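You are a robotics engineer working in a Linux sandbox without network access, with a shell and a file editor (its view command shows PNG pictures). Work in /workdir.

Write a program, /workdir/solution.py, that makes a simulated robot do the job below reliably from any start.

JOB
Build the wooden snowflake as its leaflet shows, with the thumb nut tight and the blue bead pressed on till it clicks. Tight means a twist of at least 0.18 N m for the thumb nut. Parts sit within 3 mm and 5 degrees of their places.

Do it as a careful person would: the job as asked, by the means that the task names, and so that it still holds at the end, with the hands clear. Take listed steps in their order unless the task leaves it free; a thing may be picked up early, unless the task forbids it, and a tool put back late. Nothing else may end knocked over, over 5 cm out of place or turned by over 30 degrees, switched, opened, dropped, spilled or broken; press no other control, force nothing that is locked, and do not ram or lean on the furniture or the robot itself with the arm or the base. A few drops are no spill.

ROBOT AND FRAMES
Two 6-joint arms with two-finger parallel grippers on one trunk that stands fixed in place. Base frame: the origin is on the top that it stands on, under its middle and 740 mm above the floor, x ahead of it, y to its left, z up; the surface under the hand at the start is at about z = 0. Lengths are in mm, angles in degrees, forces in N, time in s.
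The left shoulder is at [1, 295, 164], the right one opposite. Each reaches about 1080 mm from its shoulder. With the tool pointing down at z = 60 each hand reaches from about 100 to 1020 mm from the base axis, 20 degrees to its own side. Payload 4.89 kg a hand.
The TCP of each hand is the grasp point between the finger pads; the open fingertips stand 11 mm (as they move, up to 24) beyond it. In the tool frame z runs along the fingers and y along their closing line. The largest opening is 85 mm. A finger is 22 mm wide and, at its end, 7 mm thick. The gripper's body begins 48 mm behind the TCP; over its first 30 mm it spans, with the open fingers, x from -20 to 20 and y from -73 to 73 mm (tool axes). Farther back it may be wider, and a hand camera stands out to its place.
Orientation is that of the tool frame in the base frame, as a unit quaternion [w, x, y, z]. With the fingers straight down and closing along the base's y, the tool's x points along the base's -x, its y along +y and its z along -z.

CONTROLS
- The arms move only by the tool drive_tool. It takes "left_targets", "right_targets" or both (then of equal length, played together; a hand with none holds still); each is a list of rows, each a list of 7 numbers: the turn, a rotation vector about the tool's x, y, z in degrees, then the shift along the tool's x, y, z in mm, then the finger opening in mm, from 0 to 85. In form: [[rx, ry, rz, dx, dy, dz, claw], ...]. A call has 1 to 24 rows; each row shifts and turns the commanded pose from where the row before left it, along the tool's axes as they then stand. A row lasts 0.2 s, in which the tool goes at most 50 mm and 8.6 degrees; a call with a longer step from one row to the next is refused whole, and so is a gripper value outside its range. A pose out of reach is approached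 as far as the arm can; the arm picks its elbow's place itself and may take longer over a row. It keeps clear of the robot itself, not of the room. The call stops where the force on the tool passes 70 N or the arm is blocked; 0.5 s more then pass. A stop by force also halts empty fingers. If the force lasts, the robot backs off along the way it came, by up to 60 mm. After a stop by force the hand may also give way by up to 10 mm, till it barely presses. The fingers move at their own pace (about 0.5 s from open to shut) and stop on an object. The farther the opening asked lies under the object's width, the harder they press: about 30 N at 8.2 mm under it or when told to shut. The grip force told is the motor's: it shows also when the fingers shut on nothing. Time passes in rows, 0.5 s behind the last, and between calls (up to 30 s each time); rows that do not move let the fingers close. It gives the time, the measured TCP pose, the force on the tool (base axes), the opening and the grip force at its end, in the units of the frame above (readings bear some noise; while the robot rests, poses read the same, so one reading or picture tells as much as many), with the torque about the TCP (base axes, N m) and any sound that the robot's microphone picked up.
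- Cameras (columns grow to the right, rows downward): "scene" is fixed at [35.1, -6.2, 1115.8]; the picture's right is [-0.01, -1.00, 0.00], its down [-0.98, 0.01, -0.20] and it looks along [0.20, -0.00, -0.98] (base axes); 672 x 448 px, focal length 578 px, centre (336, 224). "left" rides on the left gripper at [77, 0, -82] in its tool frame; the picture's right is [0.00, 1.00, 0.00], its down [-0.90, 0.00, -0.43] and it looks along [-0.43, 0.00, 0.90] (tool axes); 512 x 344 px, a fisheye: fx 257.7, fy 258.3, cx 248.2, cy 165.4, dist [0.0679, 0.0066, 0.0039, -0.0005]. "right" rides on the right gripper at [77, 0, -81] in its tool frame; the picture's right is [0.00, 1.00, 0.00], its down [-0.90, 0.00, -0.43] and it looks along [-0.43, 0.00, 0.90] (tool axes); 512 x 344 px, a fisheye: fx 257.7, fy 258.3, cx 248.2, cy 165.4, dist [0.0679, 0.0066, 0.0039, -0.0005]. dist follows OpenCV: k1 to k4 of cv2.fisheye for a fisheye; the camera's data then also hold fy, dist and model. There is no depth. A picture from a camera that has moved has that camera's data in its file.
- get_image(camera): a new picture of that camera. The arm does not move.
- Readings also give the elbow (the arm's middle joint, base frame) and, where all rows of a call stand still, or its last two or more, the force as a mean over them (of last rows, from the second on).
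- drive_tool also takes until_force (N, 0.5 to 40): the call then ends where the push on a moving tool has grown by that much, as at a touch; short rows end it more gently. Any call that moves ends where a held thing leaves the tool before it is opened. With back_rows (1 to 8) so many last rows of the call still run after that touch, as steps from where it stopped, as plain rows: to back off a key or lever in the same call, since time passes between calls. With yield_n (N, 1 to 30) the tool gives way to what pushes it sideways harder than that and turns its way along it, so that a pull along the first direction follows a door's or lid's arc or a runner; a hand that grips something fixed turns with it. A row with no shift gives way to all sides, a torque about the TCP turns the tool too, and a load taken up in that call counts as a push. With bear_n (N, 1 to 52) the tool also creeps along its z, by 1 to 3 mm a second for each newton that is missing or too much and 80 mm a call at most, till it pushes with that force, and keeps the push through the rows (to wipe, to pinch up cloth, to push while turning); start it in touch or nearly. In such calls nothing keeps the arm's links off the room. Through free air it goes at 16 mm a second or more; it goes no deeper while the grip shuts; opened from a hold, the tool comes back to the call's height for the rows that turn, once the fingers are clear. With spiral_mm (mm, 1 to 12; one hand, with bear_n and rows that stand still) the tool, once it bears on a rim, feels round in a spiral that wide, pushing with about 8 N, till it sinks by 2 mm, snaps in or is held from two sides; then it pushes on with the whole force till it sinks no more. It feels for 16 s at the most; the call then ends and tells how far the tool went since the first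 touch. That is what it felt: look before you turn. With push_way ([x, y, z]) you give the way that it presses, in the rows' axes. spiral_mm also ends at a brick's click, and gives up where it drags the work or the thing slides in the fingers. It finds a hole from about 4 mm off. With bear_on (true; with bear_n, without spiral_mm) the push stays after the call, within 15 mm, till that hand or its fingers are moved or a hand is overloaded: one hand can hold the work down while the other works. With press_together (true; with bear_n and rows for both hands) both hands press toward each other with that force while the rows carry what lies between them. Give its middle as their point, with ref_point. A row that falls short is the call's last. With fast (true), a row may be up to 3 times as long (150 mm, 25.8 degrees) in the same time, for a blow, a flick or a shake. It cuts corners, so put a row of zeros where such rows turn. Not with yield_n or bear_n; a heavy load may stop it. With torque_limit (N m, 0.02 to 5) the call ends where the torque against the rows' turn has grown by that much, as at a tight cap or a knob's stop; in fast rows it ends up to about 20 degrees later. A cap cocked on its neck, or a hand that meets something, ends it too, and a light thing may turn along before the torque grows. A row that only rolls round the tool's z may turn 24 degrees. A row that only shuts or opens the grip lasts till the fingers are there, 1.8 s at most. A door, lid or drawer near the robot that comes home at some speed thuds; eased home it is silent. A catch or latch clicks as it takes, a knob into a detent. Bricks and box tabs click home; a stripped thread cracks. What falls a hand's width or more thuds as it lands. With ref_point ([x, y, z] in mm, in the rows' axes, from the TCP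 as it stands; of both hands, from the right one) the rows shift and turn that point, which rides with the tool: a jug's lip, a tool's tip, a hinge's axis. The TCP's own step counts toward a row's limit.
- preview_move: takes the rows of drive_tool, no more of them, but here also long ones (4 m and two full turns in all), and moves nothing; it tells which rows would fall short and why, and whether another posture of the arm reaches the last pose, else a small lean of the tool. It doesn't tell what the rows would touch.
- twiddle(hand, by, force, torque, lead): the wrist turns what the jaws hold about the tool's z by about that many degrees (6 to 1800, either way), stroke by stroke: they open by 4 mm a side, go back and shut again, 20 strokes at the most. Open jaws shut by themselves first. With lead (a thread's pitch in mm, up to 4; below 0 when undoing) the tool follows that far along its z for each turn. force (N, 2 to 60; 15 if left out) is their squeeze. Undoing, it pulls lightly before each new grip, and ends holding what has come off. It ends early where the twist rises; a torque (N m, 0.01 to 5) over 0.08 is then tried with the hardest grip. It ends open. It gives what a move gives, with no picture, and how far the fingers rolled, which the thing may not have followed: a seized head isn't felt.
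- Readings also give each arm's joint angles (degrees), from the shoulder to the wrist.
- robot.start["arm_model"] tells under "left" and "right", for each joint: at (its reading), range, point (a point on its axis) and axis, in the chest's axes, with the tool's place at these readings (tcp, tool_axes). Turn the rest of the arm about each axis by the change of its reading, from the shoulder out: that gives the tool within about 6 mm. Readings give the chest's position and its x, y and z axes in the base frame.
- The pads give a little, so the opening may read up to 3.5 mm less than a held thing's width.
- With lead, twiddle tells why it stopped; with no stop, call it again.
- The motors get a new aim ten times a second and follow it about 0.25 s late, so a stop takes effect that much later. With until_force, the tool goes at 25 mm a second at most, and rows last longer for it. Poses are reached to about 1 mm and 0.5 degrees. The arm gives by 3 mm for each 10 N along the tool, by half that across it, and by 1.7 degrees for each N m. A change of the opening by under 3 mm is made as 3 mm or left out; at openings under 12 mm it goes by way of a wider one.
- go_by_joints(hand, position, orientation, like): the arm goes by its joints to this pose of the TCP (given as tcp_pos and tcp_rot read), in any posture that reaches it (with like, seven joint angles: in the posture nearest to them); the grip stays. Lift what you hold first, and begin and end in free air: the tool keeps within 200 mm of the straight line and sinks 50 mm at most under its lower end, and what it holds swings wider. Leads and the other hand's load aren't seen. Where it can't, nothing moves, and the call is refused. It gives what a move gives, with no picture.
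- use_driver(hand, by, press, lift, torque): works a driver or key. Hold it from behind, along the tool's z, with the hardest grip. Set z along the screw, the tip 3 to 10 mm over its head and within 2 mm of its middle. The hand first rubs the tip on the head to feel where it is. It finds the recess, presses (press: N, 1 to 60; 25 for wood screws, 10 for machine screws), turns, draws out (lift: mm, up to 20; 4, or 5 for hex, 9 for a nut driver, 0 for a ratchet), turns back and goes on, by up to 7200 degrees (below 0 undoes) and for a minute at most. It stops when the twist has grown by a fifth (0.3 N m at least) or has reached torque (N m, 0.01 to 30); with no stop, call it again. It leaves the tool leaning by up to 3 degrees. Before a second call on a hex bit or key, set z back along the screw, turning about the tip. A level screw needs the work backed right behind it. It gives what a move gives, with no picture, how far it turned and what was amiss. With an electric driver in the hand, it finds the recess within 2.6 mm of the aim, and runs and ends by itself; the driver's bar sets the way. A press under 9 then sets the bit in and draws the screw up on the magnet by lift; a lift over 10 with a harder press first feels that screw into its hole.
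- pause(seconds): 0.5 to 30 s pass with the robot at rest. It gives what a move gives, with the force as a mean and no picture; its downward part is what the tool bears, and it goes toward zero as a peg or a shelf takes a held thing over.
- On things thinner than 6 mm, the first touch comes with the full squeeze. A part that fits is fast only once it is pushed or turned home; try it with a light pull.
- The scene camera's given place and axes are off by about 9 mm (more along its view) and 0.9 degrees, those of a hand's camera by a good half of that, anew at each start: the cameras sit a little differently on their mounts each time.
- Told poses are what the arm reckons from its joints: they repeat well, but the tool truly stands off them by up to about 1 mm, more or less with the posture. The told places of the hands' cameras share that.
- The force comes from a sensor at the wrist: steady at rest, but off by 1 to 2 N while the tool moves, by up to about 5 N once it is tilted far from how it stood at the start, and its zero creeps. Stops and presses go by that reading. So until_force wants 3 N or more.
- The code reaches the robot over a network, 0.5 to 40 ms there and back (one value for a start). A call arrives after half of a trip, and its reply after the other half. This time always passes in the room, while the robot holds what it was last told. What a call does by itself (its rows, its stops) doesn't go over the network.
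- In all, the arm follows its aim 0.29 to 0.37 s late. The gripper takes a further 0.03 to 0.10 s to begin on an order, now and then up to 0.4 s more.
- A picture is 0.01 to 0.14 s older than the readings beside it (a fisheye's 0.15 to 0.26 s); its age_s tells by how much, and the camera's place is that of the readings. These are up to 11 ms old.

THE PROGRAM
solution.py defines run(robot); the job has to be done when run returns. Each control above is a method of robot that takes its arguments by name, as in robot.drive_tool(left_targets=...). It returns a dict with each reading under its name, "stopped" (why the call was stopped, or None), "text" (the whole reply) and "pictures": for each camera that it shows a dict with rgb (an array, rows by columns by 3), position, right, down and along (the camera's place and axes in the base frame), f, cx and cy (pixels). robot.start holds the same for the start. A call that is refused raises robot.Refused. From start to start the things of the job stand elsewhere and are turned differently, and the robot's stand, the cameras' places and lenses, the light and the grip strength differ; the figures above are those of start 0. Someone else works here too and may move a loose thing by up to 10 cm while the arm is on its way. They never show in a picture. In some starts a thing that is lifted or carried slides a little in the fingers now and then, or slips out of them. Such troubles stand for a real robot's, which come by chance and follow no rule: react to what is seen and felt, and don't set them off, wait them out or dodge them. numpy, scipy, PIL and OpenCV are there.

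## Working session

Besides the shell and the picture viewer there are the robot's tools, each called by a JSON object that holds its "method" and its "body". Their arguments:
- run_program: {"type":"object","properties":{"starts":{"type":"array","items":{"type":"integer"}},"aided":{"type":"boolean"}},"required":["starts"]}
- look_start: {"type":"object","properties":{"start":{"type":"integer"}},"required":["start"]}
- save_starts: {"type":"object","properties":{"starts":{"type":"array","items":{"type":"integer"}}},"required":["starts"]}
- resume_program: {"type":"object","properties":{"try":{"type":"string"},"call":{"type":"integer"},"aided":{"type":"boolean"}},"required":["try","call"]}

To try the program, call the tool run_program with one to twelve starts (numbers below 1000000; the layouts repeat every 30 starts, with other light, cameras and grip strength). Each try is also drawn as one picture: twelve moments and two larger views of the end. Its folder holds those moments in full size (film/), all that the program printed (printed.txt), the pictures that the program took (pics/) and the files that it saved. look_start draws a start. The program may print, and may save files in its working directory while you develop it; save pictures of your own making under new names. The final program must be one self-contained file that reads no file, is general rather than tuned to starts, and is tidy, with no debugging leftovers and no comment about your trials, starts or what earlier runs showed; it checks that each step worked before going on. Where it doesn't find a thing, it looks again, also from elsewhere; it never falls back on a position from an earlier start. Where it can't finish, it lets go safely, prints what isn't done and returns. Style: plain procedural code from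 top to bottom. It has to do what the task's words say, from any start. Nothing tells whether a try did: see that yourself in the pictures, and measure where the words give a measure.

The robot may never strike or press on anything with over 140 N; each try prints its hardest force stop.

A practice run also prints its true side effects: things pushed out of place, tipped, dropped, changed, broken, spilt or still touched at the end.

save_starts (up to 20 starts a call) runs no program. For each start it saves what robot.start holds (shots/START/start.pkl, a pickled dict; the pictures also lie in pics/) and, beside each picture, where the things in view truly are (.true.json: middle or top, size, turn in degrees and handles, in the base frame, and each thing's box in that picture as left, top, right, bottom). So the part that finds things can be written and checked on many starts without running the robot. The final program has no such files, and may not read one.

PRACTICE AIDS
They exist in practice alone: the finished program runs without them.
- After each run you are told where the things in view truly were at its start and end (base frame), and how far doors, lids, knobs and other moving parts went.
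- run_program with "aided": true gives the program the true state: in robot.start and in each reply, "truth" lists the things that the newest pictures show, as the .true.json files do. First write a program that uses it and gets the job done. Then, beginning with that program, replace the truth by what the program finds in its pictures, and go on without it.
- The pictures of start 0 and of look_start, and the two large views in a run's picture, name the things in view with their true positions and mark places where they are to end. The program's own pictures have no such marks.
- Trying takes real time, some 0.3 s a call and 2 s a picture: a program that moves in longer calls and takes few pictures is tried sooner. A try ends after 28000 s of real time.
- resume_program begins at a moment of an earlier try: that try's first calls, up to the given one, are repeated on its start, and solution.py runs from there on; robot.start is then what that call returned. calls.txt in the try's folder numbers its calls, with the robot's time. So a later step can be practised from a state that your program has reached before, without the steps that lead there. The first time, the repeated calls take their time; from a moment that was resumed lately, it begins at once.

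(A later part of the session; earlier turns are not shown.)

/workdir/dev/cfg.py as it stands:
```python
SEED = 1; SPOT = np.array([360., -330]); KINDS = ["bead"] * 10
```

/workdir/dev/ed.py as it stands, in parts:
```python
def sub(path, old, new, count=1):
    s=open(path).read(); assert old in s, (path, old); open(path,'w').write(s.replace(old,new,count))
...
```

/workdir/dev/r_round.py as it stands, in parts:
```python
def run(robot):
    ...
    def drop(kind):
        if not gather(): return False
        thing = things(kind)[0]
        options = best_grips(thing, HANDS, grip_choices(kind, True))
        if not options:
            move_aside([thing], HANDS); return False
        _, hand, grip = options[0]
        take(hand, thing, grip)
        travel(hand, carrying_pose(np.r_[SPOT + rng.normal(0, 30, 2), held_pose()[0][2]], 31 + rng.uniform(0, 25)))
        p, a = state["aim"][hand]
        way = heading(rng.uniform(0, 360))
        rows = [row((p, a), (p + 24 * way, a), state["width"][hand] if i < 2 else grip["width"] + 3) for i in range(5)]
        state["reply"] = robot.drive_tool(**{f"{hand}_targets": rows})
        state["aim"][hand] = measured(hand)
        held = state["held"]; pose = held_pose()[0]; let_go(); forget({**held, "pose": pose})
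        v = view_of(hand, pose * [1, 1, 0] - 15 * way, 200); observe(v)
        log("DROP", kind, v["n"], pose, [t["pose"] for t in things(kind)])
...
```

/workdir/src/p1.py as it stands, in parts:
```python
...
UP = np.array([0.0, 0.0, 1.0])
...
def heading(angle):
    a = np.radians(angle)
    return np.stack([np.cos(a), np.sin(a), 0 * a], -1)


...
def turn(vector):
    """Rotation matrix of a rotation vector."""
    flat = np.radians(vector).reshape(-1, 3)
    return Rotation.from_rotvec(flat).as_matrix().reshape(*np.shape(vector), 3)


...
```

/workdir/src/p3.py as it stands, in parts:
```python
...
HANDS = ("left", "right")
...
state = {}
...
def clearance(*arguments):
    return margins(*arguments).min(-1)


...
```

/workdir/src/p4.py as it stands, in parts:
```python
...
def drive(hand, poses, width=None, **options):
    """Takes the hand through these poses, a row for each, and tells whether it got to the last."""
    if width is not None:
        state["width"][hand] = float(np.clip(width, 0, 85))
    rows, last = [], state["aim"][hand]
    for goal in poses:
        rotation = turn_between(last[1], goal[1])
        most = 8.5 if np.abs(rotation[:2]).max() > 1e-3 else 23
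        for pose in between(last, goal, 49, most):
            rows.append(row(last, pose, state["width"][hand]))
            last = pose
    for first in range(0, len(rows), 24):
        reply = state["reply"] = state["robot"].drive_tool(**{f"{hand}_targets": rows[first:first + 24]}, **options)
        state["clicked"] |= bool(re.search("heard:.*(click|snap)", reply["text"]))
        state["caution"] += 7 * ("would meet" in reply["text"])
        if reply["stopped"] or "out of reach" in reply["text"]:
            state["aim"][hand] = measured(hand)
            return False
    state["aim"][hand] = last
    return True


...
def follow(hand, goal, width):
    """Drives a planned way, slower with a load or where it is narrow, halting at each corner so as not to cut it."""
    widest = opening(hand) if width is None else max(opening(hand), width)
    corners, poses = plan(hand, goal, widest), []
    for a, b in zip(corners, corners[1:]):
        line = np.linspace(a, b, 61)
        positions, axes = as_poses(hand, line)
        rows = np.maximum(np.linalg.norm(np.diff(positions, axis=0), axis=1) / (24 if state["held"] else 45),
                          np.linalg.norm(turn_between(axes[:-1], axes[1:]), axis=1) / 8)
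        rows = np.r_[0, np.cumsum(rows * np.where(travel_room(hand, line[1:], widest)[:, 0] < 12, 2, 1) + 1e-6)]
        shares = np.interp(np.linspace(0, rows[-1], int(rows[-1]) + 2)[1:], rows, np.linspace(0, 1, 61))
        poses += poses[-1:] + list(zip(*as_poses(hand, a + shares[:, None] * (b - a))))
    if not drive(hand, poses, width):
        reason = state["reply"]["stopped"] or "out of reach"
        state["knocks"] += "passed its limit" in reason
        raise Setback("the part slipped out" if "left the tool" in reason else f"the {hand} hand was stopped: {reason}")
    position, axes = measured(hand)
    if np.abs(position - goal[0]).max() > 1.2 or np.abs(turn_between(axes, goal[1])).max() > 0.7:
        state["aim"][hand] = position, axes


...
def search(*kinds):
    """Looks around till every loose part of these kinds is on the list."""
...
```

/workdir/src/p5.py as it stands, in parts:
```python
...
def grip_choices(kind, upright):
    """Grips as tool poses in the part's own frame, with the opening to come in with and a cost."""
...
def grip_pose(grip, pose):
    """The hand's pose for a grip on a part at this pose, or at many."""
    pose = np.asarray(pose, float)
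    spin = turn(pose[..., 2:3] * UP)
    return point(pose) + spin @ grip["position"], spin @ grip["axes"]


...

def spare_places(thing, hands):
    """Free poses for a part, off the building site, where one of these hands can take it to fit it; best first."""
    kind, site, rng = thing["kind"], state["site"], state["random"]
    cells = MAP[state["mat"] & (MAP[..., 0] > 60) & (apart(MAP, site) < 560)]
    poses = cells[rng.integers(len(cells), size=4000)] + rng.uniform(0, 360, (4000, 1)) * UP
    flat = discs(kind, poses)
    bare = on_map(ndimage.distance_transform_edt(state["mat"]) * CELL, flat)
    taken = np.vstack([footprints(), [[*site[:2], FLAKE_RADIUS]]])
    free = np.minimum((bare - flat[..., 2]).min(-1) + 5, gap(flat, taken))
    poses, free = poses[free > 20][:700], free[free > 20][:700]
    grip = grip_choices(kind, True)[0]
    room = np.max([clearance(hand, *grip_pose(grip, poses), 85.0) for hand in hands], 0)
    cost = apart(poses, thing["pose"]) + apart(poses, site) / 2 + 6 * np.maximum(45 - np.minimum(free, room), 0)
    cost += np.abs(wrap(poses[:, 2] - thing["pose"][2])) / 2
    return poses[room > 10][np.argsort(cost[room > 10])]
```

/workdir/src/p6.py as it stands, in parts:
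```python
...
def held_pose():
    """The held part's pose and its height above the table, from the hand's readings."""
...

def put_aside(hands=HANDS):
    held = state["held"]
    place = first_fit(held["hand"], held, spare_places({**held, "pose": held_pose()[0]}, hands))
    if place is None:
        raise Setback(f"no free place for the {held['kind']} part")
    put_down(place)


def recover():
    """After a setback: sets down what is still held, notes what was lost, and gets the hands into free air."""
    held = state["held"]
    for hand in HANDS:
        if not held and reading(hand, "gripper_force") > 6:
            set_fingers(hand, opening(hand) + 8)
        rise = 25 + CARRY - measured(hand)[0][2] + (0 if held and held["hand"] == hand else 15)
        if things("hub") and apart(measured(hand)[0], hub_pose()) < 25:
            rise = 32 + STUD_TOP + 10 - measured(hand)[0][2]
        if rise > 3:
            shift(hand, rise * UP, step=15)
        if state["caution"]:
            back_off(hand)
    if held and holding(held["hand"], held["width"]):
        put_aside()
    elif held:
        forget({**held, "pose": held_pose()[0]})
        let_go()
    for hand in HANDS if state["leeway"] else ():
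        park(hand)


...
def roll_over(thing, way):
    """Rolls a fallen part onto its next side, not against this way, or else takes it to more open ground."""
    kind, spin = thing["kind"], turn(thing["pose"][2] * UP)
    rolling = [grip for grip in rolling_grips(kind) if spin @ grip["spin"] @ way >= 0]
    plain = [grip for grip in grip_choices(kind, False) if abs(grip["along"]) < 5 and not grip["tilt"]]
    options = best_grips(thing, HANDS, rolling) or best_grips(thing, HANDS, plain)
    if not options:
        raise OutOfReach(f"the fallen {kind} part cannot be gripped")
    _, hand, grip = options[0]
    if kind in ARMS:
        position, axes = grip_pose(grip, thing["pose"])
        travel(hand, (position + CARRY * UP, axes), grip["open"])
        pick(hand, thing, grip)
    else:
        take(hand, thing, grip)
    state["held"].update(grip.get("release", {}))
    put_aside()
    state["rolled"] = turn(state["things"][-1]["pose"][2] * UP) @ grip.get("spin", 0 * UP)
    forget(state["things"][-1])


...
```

{"method": "resume_program", "body": {"try": "036_start33", "call": 504}}

```text
start 33: the program ran to its end; ended at 1518 s after 552 calls; force stops 1, the hardest at 117 N; side effects: none; picture: runs/041_start33/film.png
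truly, at the start (base frame, mm): snowflake hub middle [324.0, 77.0, 25.0], turned 177.0 degrees; long snowflake arm middle [368.0, 215.0, 6.0], turned -7.0 degrees; short snowflake arm middle [279.0, -160.0, 6.0], turned 69.0 degrees; long snowflake arm middle [197.0, 342.0, 6.0], turned -12.0 degrees; short snowflake arm middle [272.0, -356.0, 6.0], turned -12.0 degrees; long snowflake arm middle [288.0, 415.0, 6.0], turned -3.0 degrees; short snowflake arm middle [523.0, -403.0, 6.0], turned -107.0 degrees; long snowflake arm middle [156.0, 205.0, 6.0], turned -80.0 degrees; short snowflake arm middle [378.0, -272.0, 6.0], turned -74.0 degrees; long snowflake arm middle [475.0, 215.0, 6.0], turned -102.0 degrees; short snowflake arm middle [193.0, 78.0, 6.0], turned -122.0 degrees; long snowflake arm middle [365.0, 289.0, 6.0], turned -7.0 degrees; short snowflake arm middle [361.0, -162.0, 6.0], turned -167.0 degrees; long snowflake arm middle [272.0, 483.0, 6.0], turned -171.0 degrees; short snowflake arm middle [608.0, -324.0, 6.0], turned 148.0 degrees; long snowflake arm middle [556.0, 430.0, 6.0], turned -125.0 degrees
truly, at the end (base frame, mm): snowflake hub middle [324.0, 76.0, 25.0], turned 176.0 degrees; long snowflake arm middle [254.0, 14.0, 6.0], turned -138.0 degrees; short snowflake arm middle [360.0, 150.0, 6.0], turned 63.0 degrees; long snowflake arm middle [318.0, -17.0, 6.0], turned -93.0 degrees; short snowflake arm middle [397.0, 40.0, 6.0], turned -27.0 degrees; long snowflake arm middle [331.0, 169.0, 6.0], turned 86.0 degrees; short snowflake arm middle [251.0, 112.0, 6.0], turned 154.0 degrees; long snowflake arm middle [394.0, 138.0, 6.0], turned 41.0 degrees; short snowflake arm middle [350.0, -2.0, 6.0], turned -71.0 degrees;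 long snowflake arm middle [386.0, 6.0, 6.0], turned -47.0 degrees; short snowflake arm middle [298.0, 154.0, 6.0], turned 108.0 degrees; long snowflake arm middle [417.0, 70.0, 6.0], turned -4.0 degrees; short snowflake arm middle [287.0, 3.0, 6.0], turned -116.0 degrees; long snowflake arm middle [261.0, 147.0, 6.0], turned 131.0 degrees; short snowflake arm middle [246.0, 50.0, 6.0], turned -162.0 degrees; long snowflake arm middle [231.0, 82.0, 6.0], turned 176.0 degrees
[818] drop: the bead part is not where it was
[843] drop: the bead part is not where it was
[957] drop: the left hand was stopped: out of reach
[957] drop: no free way for the left hand
[957] drop: no free way for the left hand
[957] drop: no free way for the left hand
[957] drop: no free way for the left hand
[957] drop: no free way for the left hand
[981] drop: the bead part is not where it was
[1007] drop: the bead part is not where it was
[1034] drop: the bead part is not where it was
[1059] drop: the bead part is not where it was
[1188] drop: the bead part is not where it was
[1230] drop: the right hand was stopped: stopped in row 4 (right hand): the arm was blocked (forearm on something outside); the commanded pose is now the measured one
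[1281] drop: the bead part is not where it was
[1307] drop: the bead part is not where it was
[1334] drop: the bead part is not where it was
[1417] drop: the bead part is not where it was
[1494] gather: the lying bead part is not where it was
```

```bash
cd /workdir; grep -E "DROP|!!|FAILED|ROLLED|lying" runs/041_start33/log.txt | cut -c1-160 | head -60
```

```text
[753] DROP bead 2 [ 483.88 -343.9    -0.  ] [array([ 418.81, -314.08,    1.69])]
[769] DROP bead 4 [ 286.11 -251.05    1.69] []
[784] took right lying bead [ 335.8  -280.86  -35.05] cost 120 w 17.7 31.4 [ 5.52 -0.04 27.8 ]
[791] ROLLED [ 335.8  -280.86  -35.05] [-0.66 -0.76  0.  ]
[814] DROP bead 8 [ 253.94 -349.31  -31.56] [array([ 311.13, -288.33,    5.92])]
[818] !! drop: the bead part is not where it was
[828] took right lying bead [ 308.38 -292.15  240.77] cost 0 w 17.2 31.9 [-1.81  0.02 26.2 ]
[834] ROLLED [ 308.38 -292.15  240.77] [0. 0. 0.]
[843] !! drop: the bead part is not where it was
[864] took left lying bead [ 305.4  -265.37  264.42] cost 120 w 17.2 32.4 [ 5.61 -0.07 28.3 ]
[872] ROLLED [ 305.4  -265.37  264.42] [-1.  0.  0.]
[894] DROP bead 19 [ 222.6  -299.4   -16.07] [array([ 293.49, -318.25,   16.25])]
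[909] DROP bead 21 [ 351.95 -219.65   16.15] []
[926] took left lying bead [ 393.6  -256.22  248.75] cost 120 w 17.2 33.4 [ 5.38  0.1  27.6 ]
[933] ROLLED [ 393.6  -256.22  248.75] [-1.   -0.07  0.  ]
[957] !! drop: the left hand was stopped: out of reach
[957] !! drop: no free way for the left hand
[957] !! drop: no free way for the left hand
[957] !! drop: no free way for the left hand
[957] !! drop: no free way for the left hand
[957] !! drop: no free way for the left hand
[981] !! drop: the bead part is not where it was
[992] took right lying bead [ 390.66 -362.61  294.71] cost 60 w 17.7 32.9 [-5.4   0.07 28.5 ]
[998] ROLLED [ 390.66 -362.61  294.71] [0. 0. 0.]
[1007] !! drop: the bead part is not where it was
[1018] took right lying bead [ 410.95 -365.45  310.48] cost 120 w 17.7 34.1 [-6.27  0.06 27.8 ]
[1024] ROLLED [ 410.95 -365.45  310.48] [0. 0. 0.]
[1034] !! drop: the bead part is not where it was
[1044] took right lying bead [ 384.81 -344.55  317.88] cost 60 w 17.7 32.7 [-5.29 -0.06 27.9 ]
[1050] ROLLED [ 384.81 -344.55  317.88] [0. 0. 0.]
[1059] !! drop: the bead part is not where it was
[1080] took left lying bead [ 376.22 -314.73  -23.42] cost 180 w 17.7 30.1 [ 5.94  0.01 28.2 ]
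[1094] ROLLED [ 376.22 -314.73  -23.42] [-1.   -0.04  0.  ]
[1117] DROP bead 44 [ 259.27 -268.48   18.42] [array([ 248.09, -400.97,   31.25])]
[1153] DROP bead 47 [ 280.1  -407.97   27.38] [array([ 343.44, -307.57,    1.03])]
[1170] DROP bead 49 [ 464.6  -239.31    1.03] []
[1188] !! drop: the bead part is not where it was
[1198] took right lying bead [ 490.84 -358.55   52.68] cost 200 w 17.7 33.5 [10.62 -0.   25.5 ]
[1208] ROLLED [ 490.84 -358.55   52.68] [ 0.05 -1.    0.  ]
[1230] !! drop: the right hand was stopped: stopped in row 4 (right hand): the arm was blocked (forearm on something outside); the commanded pose is now the mea
[1245] took right lying bead [ 401.4  -373.44  310.42] cost 60 w 17.7 33.4 [-5.84  0.04 27.7 ]
[1251] ROLLED [ 401.4  -373.44  310.42] [0. 0. 0.]
[1265] took right lying bead [ 440.47 -344.01  324.98] cost 0 w 17.7 33.6 [-1.83  0.06 25.9 ]
[1271] ROLLED [ 440.47 -344.01  324.98] [0. 0. 0.]
[1281] !! drop: the bead part is not where it was
[1292] took right lying bead [ 429.83 -334.48  320.93] cost 0 w 17.7 30.4 [-2.02 -0.06 26.5 ]
[1298] ROLLED [ 429.83 -334.48  320.93] [0. 0. 0.]
[1307] !! drop: the bead part is not where it was
[1318] took right lying bead [ 440.11 -304.69  326.01] cost 0 w 17.7 32.6 [-2.36 -0.11 26.1 ]
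[1324] ROLLED [ 440.11 -304.69  326.01] [0. 0. 0.]
[1334] !! drop: the bead part is not where it was
[1346] took right lying bead [ 439.82 -303.84    0.16] cost 200 w 17.9 33.3 [10.45 -0.18 25.6 ]
[1353] ROLLED [ 439.82 -303.84    0.16] [-0.54 -0.84  0.  ]
[1376] DROP bead 74 [ 356.47 -390.3    -6.93] []
[1396] took left lying bead [ 362.68 -412.38  180.28] cost 0 w 17.2 34.3 [-1.99 -0.05 25.2 ]
[1402] ROLLED [ 362.68 -412.38  180.28] [0. 0. 0.]
[1417] !! drop: the bead part is not where it was
[1426] took right lying bead [ 378.35 -339.52  198.91] cost 0 w 17.2 31.7 [-2.41 -0.11 26.1 ]
[1432] ROLLED [ 378.35 -339.52  198.91] [0. 0. 0.]
[1453] took left lying bead [ 363.97 -294.48  183.18] cost 120 w 17.7 34.3 [ 5.6  -0.04 27.8 ]
```

```bash
cd /workdir; awk -F'[][]' '($2>=1208 && $2<=1236) || ($2>=944 && $2<=975)' runs/041_start33/log.txt | cut -c1-330; grep -E " 12[23][0-9]\.[0-9] s" runs/041_start33/calls.txt; ls runs/041_start33/film runs/041_start33/*.pkz | tr '\n' ' '
```

```text
[950] took left bead [ 391.1  -270.77   -9.94] cost 0 w 17.9 35.9 [-0.5  -0.14 26.2 ]
[955]   drive left [ 479.3 -353.3  107. ] [ 0.7  0.6 -1.5] ['left hand out of reach, approached as far as the arm can: row 2 (row 2: the arm would meet the other arm; short by 5.0 mm and 0.0 degrees)']
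[955] plan left 3 [[479.0, -353.0, 107.0], [447.0, -362.0, 108.0], [448.0, -340.0, 108.0]]
[957]   drive left [ 479.2 -353.3  106.9] [ 0.6  0.6 -1.6] ['left hand out of reach, approached as far as the arm can: row 1 (row 1: the arm would meet the other arm; short by 5.0 mm and 7.0 degrees)']
[957] !! drop: the left hand was stopped: out of reach
[957] !! drop: no free way for the left hand
[957] !! drop: no free way for the left hand
[957] !! drop: no free way for the left hand
[957] !! drop: no free way for the left hand
[957] !! drop: no free way for the left hand
[957] plan left 3 [[479.0, -353.0, 107.0], [530.0, -313.0, 107.0], [424.0, 630.0, 420.0]]
[975] obs 26 right [ 287. -165.  272.] seen cb list bchn
[1208] put [ 515.  -335.     2.9]
[1208] ROLLED [ 490.84 -358.55   52.68] [ 0.05 -1.    0.  ]
[1211] obs 54 right [ 473. -349.  383.] seen cb list bchn
[1215] obs 55 right [ 501. -386.  192.] seen b list bchn
[1221] took right bead [ 513.14 -332.85  -24.07] cost 0 w 17.7 34.0 [ 0.15 -0.89 25.8 ]
[1221] plan right 3 [[513.0, -332.0, 56.0], [434.0, -328.0, 57.0], [344.0, -380.0, 58.0]]
[1228]   drive right [ 293.8 -442.9   57.5] [ 0.1 -1.3 -0.5] ['stops so far: 1, the hardest at 117 N']
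[1229]   drive right [ 293.8 -442.8   99.6] [-0.5 -1.  -1. ] ['stops so far: 1, the hardest at 117 N']
[1230]   drive right [ 297.8 -433.7  100.3] [-0.8 -1.4 -0.4] ['the right forearm leant on something, up to 39 N', 'stops so far: 2, the hardest at 117 N', 'stopped in row 4 (right hand): the arm was blocked (forearm on something outside); the commanded pose is now the measured one']
[1230] !! drop: the right hand was stopped: stopped in row 4 (right hand): the arm was blocked (forearm on something outside); the commanded pose is now the measured one
[1234]   drive right [ 349.9 -340.2  269.3] [-0.7 -1.8 -0.9] ['the right forearm leant on something, up to 9 N', 'stops so far: 2, the hardest at 117 N']
[1235] obs 56 right [ 424. -369.  358.] seen cl list chln
846 1220.0 s drive_tool
847 1221.2 s drive_tool
848 1225.3 s drive_tool
849 1226.8 s drive_tool
850 1227.8 s drive_tool
851 1228.8 s drive_tool
852 1230.1 s drive_tool
853 1234.2 s drive_tool
854 1235.2 s pause
855 1235.2 s get_image
856 1237.5 s drive_tool
857 1238.5 s pause
858 1238.5 s get_image
runs/041_start33/s00752.7.pkz runs/041_start33/s00769.1.pkz runs/041_start33/s00795.3.pkz runs/041_start33/s00813.6.pkz runs/041_start33/s00893.5.pkz runs/041_start33/s00909.4.pkz runs/041_start33/s00936.9.pkz runs/041_start33/s01116.6.pkz runs/041_start33/s01153.0.pkz runs/041_start33/s01169.5.pkz runs/041_start33/s01177.8.pkz runs/041_start33/s01375.5.pkz runs/041_start33/s01411.5.pkz runs/041_start33/s01483.4.pkz runs/041_start33/s01517.8.pkz  runs/041_start33/film: 00_729s.png 01_768s.png 02_852s.png 03_897s.png 04_947s.png 05_1050s.png 06_1107s.png 07_1227s.png 08_1292s.png 09_1360s.png 10_1509s.png 11_1518s.png 
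```

```bash
cd /workdir; cat > /tmp/e.py <<'EOF'
exec(open('/workdir/dev/ed.py').read())
sub(p4, '''        state["knocks"] += "passed its limit" in reason
''', '')
sub(p4, '''        state["caution"] += 7 * ("would meet" in reply["text"])
''', '''        state["caution"] += 7 * ("would meet" in reply["text"])
        state["knocks"] += bool(re.search("passed its limit|was blocked", reply["stopped"] or ""))
''')
sub(p5, '''def spare_places(thing, hands):
    """Free poses for a part, off the building site, where one of these hands can take it to fit it; best first."""
''', '''def spare_places(thing, hands, grips=None):
    """Free poses for a part, off the building site, where one of these hands can take it again; best first.

    It is to be taken by one of these grips, or else by the one that it is fitted with.
    """
''')
sub(p5, '''    grip = grip_choices(kind, True)[0]
    room = np.max([clearance(hand, *grip_pose(grip, poses), 85.0) for hand in hands], 0)
''', '''    grips = grips or grip_choices(kind, True)[:1]
    room = np.max([clearance(hand, *grip_pose(grip, poses), 85.0) for hand in hands for grip in grips], 0)
''')
sub(p6, "def put_aside(hands=HANDS):", "def put_aside(hands=HANDS, grips=None):")
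sub(p6, "held_pose()[0]}, hands))", "held_pose()[0]}, hands, grips))")
sub(p6, '''    put_aside()
    state["rolled"] = turn(state["things"][-1]["pose"][2] * UP) @ grip.get("spin", 0 * UP)
''', '''    put_aside(HANDS, rolling)
    state["rolled"] = turn(state["things"][-1]["pose"][2] * UP) @ grip.get("spin", way @ spin)
''')
sub(p6, "or else takes it to more open ground.", "or else takes it to where it can be rolled.")
sub('/workdir/dev/r_round.py', "        way = heading(rng.uniform(0, 360))\n", '''        way = next(w for w in heading(rng.uniform(0, 360, 99)) if min(clearance(hand, p + 125 * w + z * UP, a, 40.) for z in (0, 45)) > 15)
''')
EOF
python /tmp/e.py; grep -n "out of reach" src/p4.py; echo 'SEED = 2; SPOT = np.array([360., -300]); KINDS = ["bead"] * 8' > dev/cfg.py; ./mk.sh dev/dbg.py dev/blob_.py dev/cfg.py dev/r_round.py
```

```text
49:        if reply["stopped"] or "out of reach" in reply["text"]:
197:        reason = state["reply"]["stopped"] or "out of reach"
```

{"method": "resume_program", "body": {"try": "036_start33", "call": 504}}

```text
start 33: the program ran to its end; ended at 1331 s after 385 calls; force stops 0; side effects: none; picture: runs/042_start33/film.png
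truly, at the start (base frame, mm): snowflake hub middle [324.0, 77.0, 25.0], turned 177.0 degrees; long snowflake arm middle [368.0, 215.0, 6.0], turned -7.0 degrees; short snowflake arm middle [279.0, -160.0, 6.0], turned 69.0 degrees; long snowflake arm middle [197.0, 342.0, 6.0], turned -12.0 degrees; short snowflake arm middle [272.0, -356.0, 6.0], turned -12.0 degrees; long snowflake arm middle [288.0, 415.0, 6.0], turned -3.0 degrees; short snowflake arm middle [523.0, -403.0, 6.0], turned -107.0 degrees; long snowflake arm middle [156.0, 205.0, 6.0], turned -80.0 degrees; short snowflake arm middle [378.0, -272.0, 6.0], turned -74.0 degrees; long snowflake arm middle [475.0, 215.0, 6.0], turned -102.0 degrees; short snowflake arm middle [193.0, 78.0, 6.0], turned -122.0 degrees; long snowflake arm middle [365.0, 289.0, 6.0], turned -7.0 degrees; short snowflake arm middle [361.0, -162.0, 6.0], turned -167.0 degrees; long snowflake arm middle [272.0, 483.0, 6.0], turned -171.0 degrees; short snowflake arm middle [608.0, -324.0, 6.0], turned 148.0 degrees; long snowflake arm middle [556.0, 430.0, 6.0], turned -125.0 degrees
truly, at the end (base frame, mm): snowflake hub middle [324.0, 76.0, 25.0], turned 176.0 degrees; long snowflake arm middle [254.0, 14.0, 6.0], turned -138.0 degrees; short snowflake arm middle [360.0, 150.0, 6.0], turned 63.0 degrees; long snowflake arm middle [318.0, -17.0, 6.0], turned -93.0 degrees; short snowflake arm middle [397.0, 40.0, 6.0], turned -27.0 degrees; long snowflake arm middle [331.0, 169.0, 6.0], turned 86.0 degrees; short snowflake arm middle [251.0, 112.0, 6.0], turned 154.0 degrees; long snowflake arm middle [394.0, 138.0, 6.0], turned 41.0 degrees; short snowflake arm middle [350.0, -2.0, 6.0], turned -71.0 degrees;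 long snowflake arm middle [386.0, 6.0, 6.0], turned -47.0 degrees; short snowflake arm middle [298.0, 154.0, 6.0], turned 108.0 degrees; long snowflake arm middle [417.0, 70.0, 6.0], turned -4.0 degrees; short snowflake arm middle [287.0, 3.0, 6.0], turned -116.0 degrees; long snowflake arm middle [261.0, 147.0, 6.0], turned 131.0 degrees; short snowflake arm middle [246.0, 50.0, 6.0], turned -162.0 degrees; long snowflake arm middle [231.0, 82.0, 6.0], turned 176.0 degrees
[1024] gather: not found: bead
[1124] gather: not found: bead
[1230] drop: the bead part is not where it was
[1239] drop: the lying bead part is not where it was
[1257] drop: the lying bead part is not where it was
[1264] drop: the lying bead part is not where it was
```

```bash
cd /workdir; grep -E "DROP|!!|FAILED|ROLLED" runs/042_start33/log.txt | cut -c1-120 | head -50
```

```text
[752] DROP bead 2 [ 465.72 -250.25   -0.11] []
[782] ROLLED [ 434.42 -225.63   21.44] [ 0.06 -1.    0.  ]
[805] DROP bead 7 [ 342.65 -192.16   32.71] []
[828] ROLLED [ 334.07 -285.57  100.4 ] [0.82 0.58 0.  ]
[850] DROP bead 12 [ 350.67 -198.94  -17.73] []
[874] ROLLED [ 349.92 -223.07  280.  ] [-0.99 -0.16  0.  ]
[896] DROP bead 16 [ 363.49 -171.06   33.9 ] []
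[927] ROLLED [ 407.29 -244.59  304.95] [-0.9   0.43  0.  ]
[1024] !! gather: not found: bead
[1124] !! gather: not found: bead
[1175] ROLLED [ 435.13 -235.17  153.98] [ 0.93 -0.35  0.  ]
[1199] DROP bead 56 [ 272.56 -292.38   36.14] [array([ 335.35, -327.61,  -12.2 ])]
[1216] DROP bead 58 [ 266.91 -236.98  -12.2 ] []
[1230] !! drop: the bead part is not where it was
[1239] !! drop: the lying bead part is not where it was
[1257] !! drop: the lying bead part is not where it was
[1264] !! drop: the lying bead part is not where it was
[1288] ROLLED [ 296.48 -331.25  114.84] [0.33 0.94 0.  ]
[1310] DROP bead 73 [ 393.47 -339.05    1.23] [array([ 375.76, -262.77,   33.31])]
[1328] DROP bead 75 [ 468.49 -270.03   33.31] []
```

```bash
cd /workdir; awk -F'[][]' '($2>=920 && $2<=965) || ($2>=1150 && $2<=1176) || ($2>=1216 && $2<=1275)' runs/042_start33/log.txt | grep -v plan | cut -c1-130
```

```text
[927] put [ 410.  -255.   244.2]
[927] ROLLED [ 407.29 -244.59  304.95] [-0.9   0.43  0.  ]
[931] obs 19 right [ 302. -224.  392.] seen c list chn
[938] obs 20 left [330. 829. 253.] seen  list chn
[944] obs 21 left [519. 555. 357.] seen  list chn
[950] obs 22 left [500. -77. 272.] seen c list chn
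[954] obs 23 left [442. -66. 337.] seen c list chn
[960] obs 24 left [198. 754. 294.] seen  list chn
[1152] put [ 310.   -205.    356.23]
[1157] obs 52 left [ 320. -176.  132.] seen l list chln
[1159] obs 53 left [ 344. -165.  195.] seen l list chln
[1167] took left lying bead [ 435.13 -235.17  153.98] cost 120 w 17.2 34.3 [ 5.71 -0.06 28.6 ]
[1175] put [ 420.   -190.     69.39]
[1175] ROLLED [ 435.13 -235.17  153.98] [ 0.93 -0.35  0.  ]
[1216] obs 58 left [ 309. -200.  190.] seen  list chn
[1216] DROP bead 58 [ 266.91 -236.98  -12.2 ] []
[1221] obs 59 left [173. -84. 347.] seen cb list bchn
[1226] obs 60 left [ 249. -320.  180.] seen c list bchn
[1230] obs 61 left [ 264. -392.  217.] seen l list chln
[1230] !! drop: the bead part is not where it was
[1235] obs 62 left [ 235. -216.  131.] seen  list chln
[1239] obs 63 left [ 344. -288.  218.] seen  list chln
[1239] !! drop: the lying bead part is not where it was
[1251] obs 64 right [ 451. -180.  294.] seen l list chln
[1254] obs 65 right [ 252. -200.  140.] seen l list chln
[1257] obs 66 right [ 311. -265.  229.] seen  list chln
[1257] !! drop: the lying bead part is not where it was
[1261] obs 67 right [ 239. -211.  139.] seen b list bchn
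[1264] obs 68 right [ 313. -270.  229.] seen l list chln
[1264] !! drop: the lying bead part is not where it was
[1268] obs 69 right [ 236. -205.  139.] seen b list bchn
[1271] obs 70 right [ 311. -265.  229.] seen l list chln
```

```bash
cd /workdir && cat mk.sh && wc -l src/*.py && ls
```

```text
#!/bin/bash
cd /workdir; cat src/p[1-8].py "$@" > solution.py; python -m py_compile solution.py
  198 src/p1.py
  293 src/p2.py
  202 src/p3.py
  435 src/p4.py
  150 src/p5.py
  423 src/p6.py
  243 src/p7.py
   66 src/p8.py
 2010 total
__pycache__
dev
mk.sh
pics
runs
shots
solution.py
src
src_019
src_021
src_025
src_035
start0
truth_list.py
```

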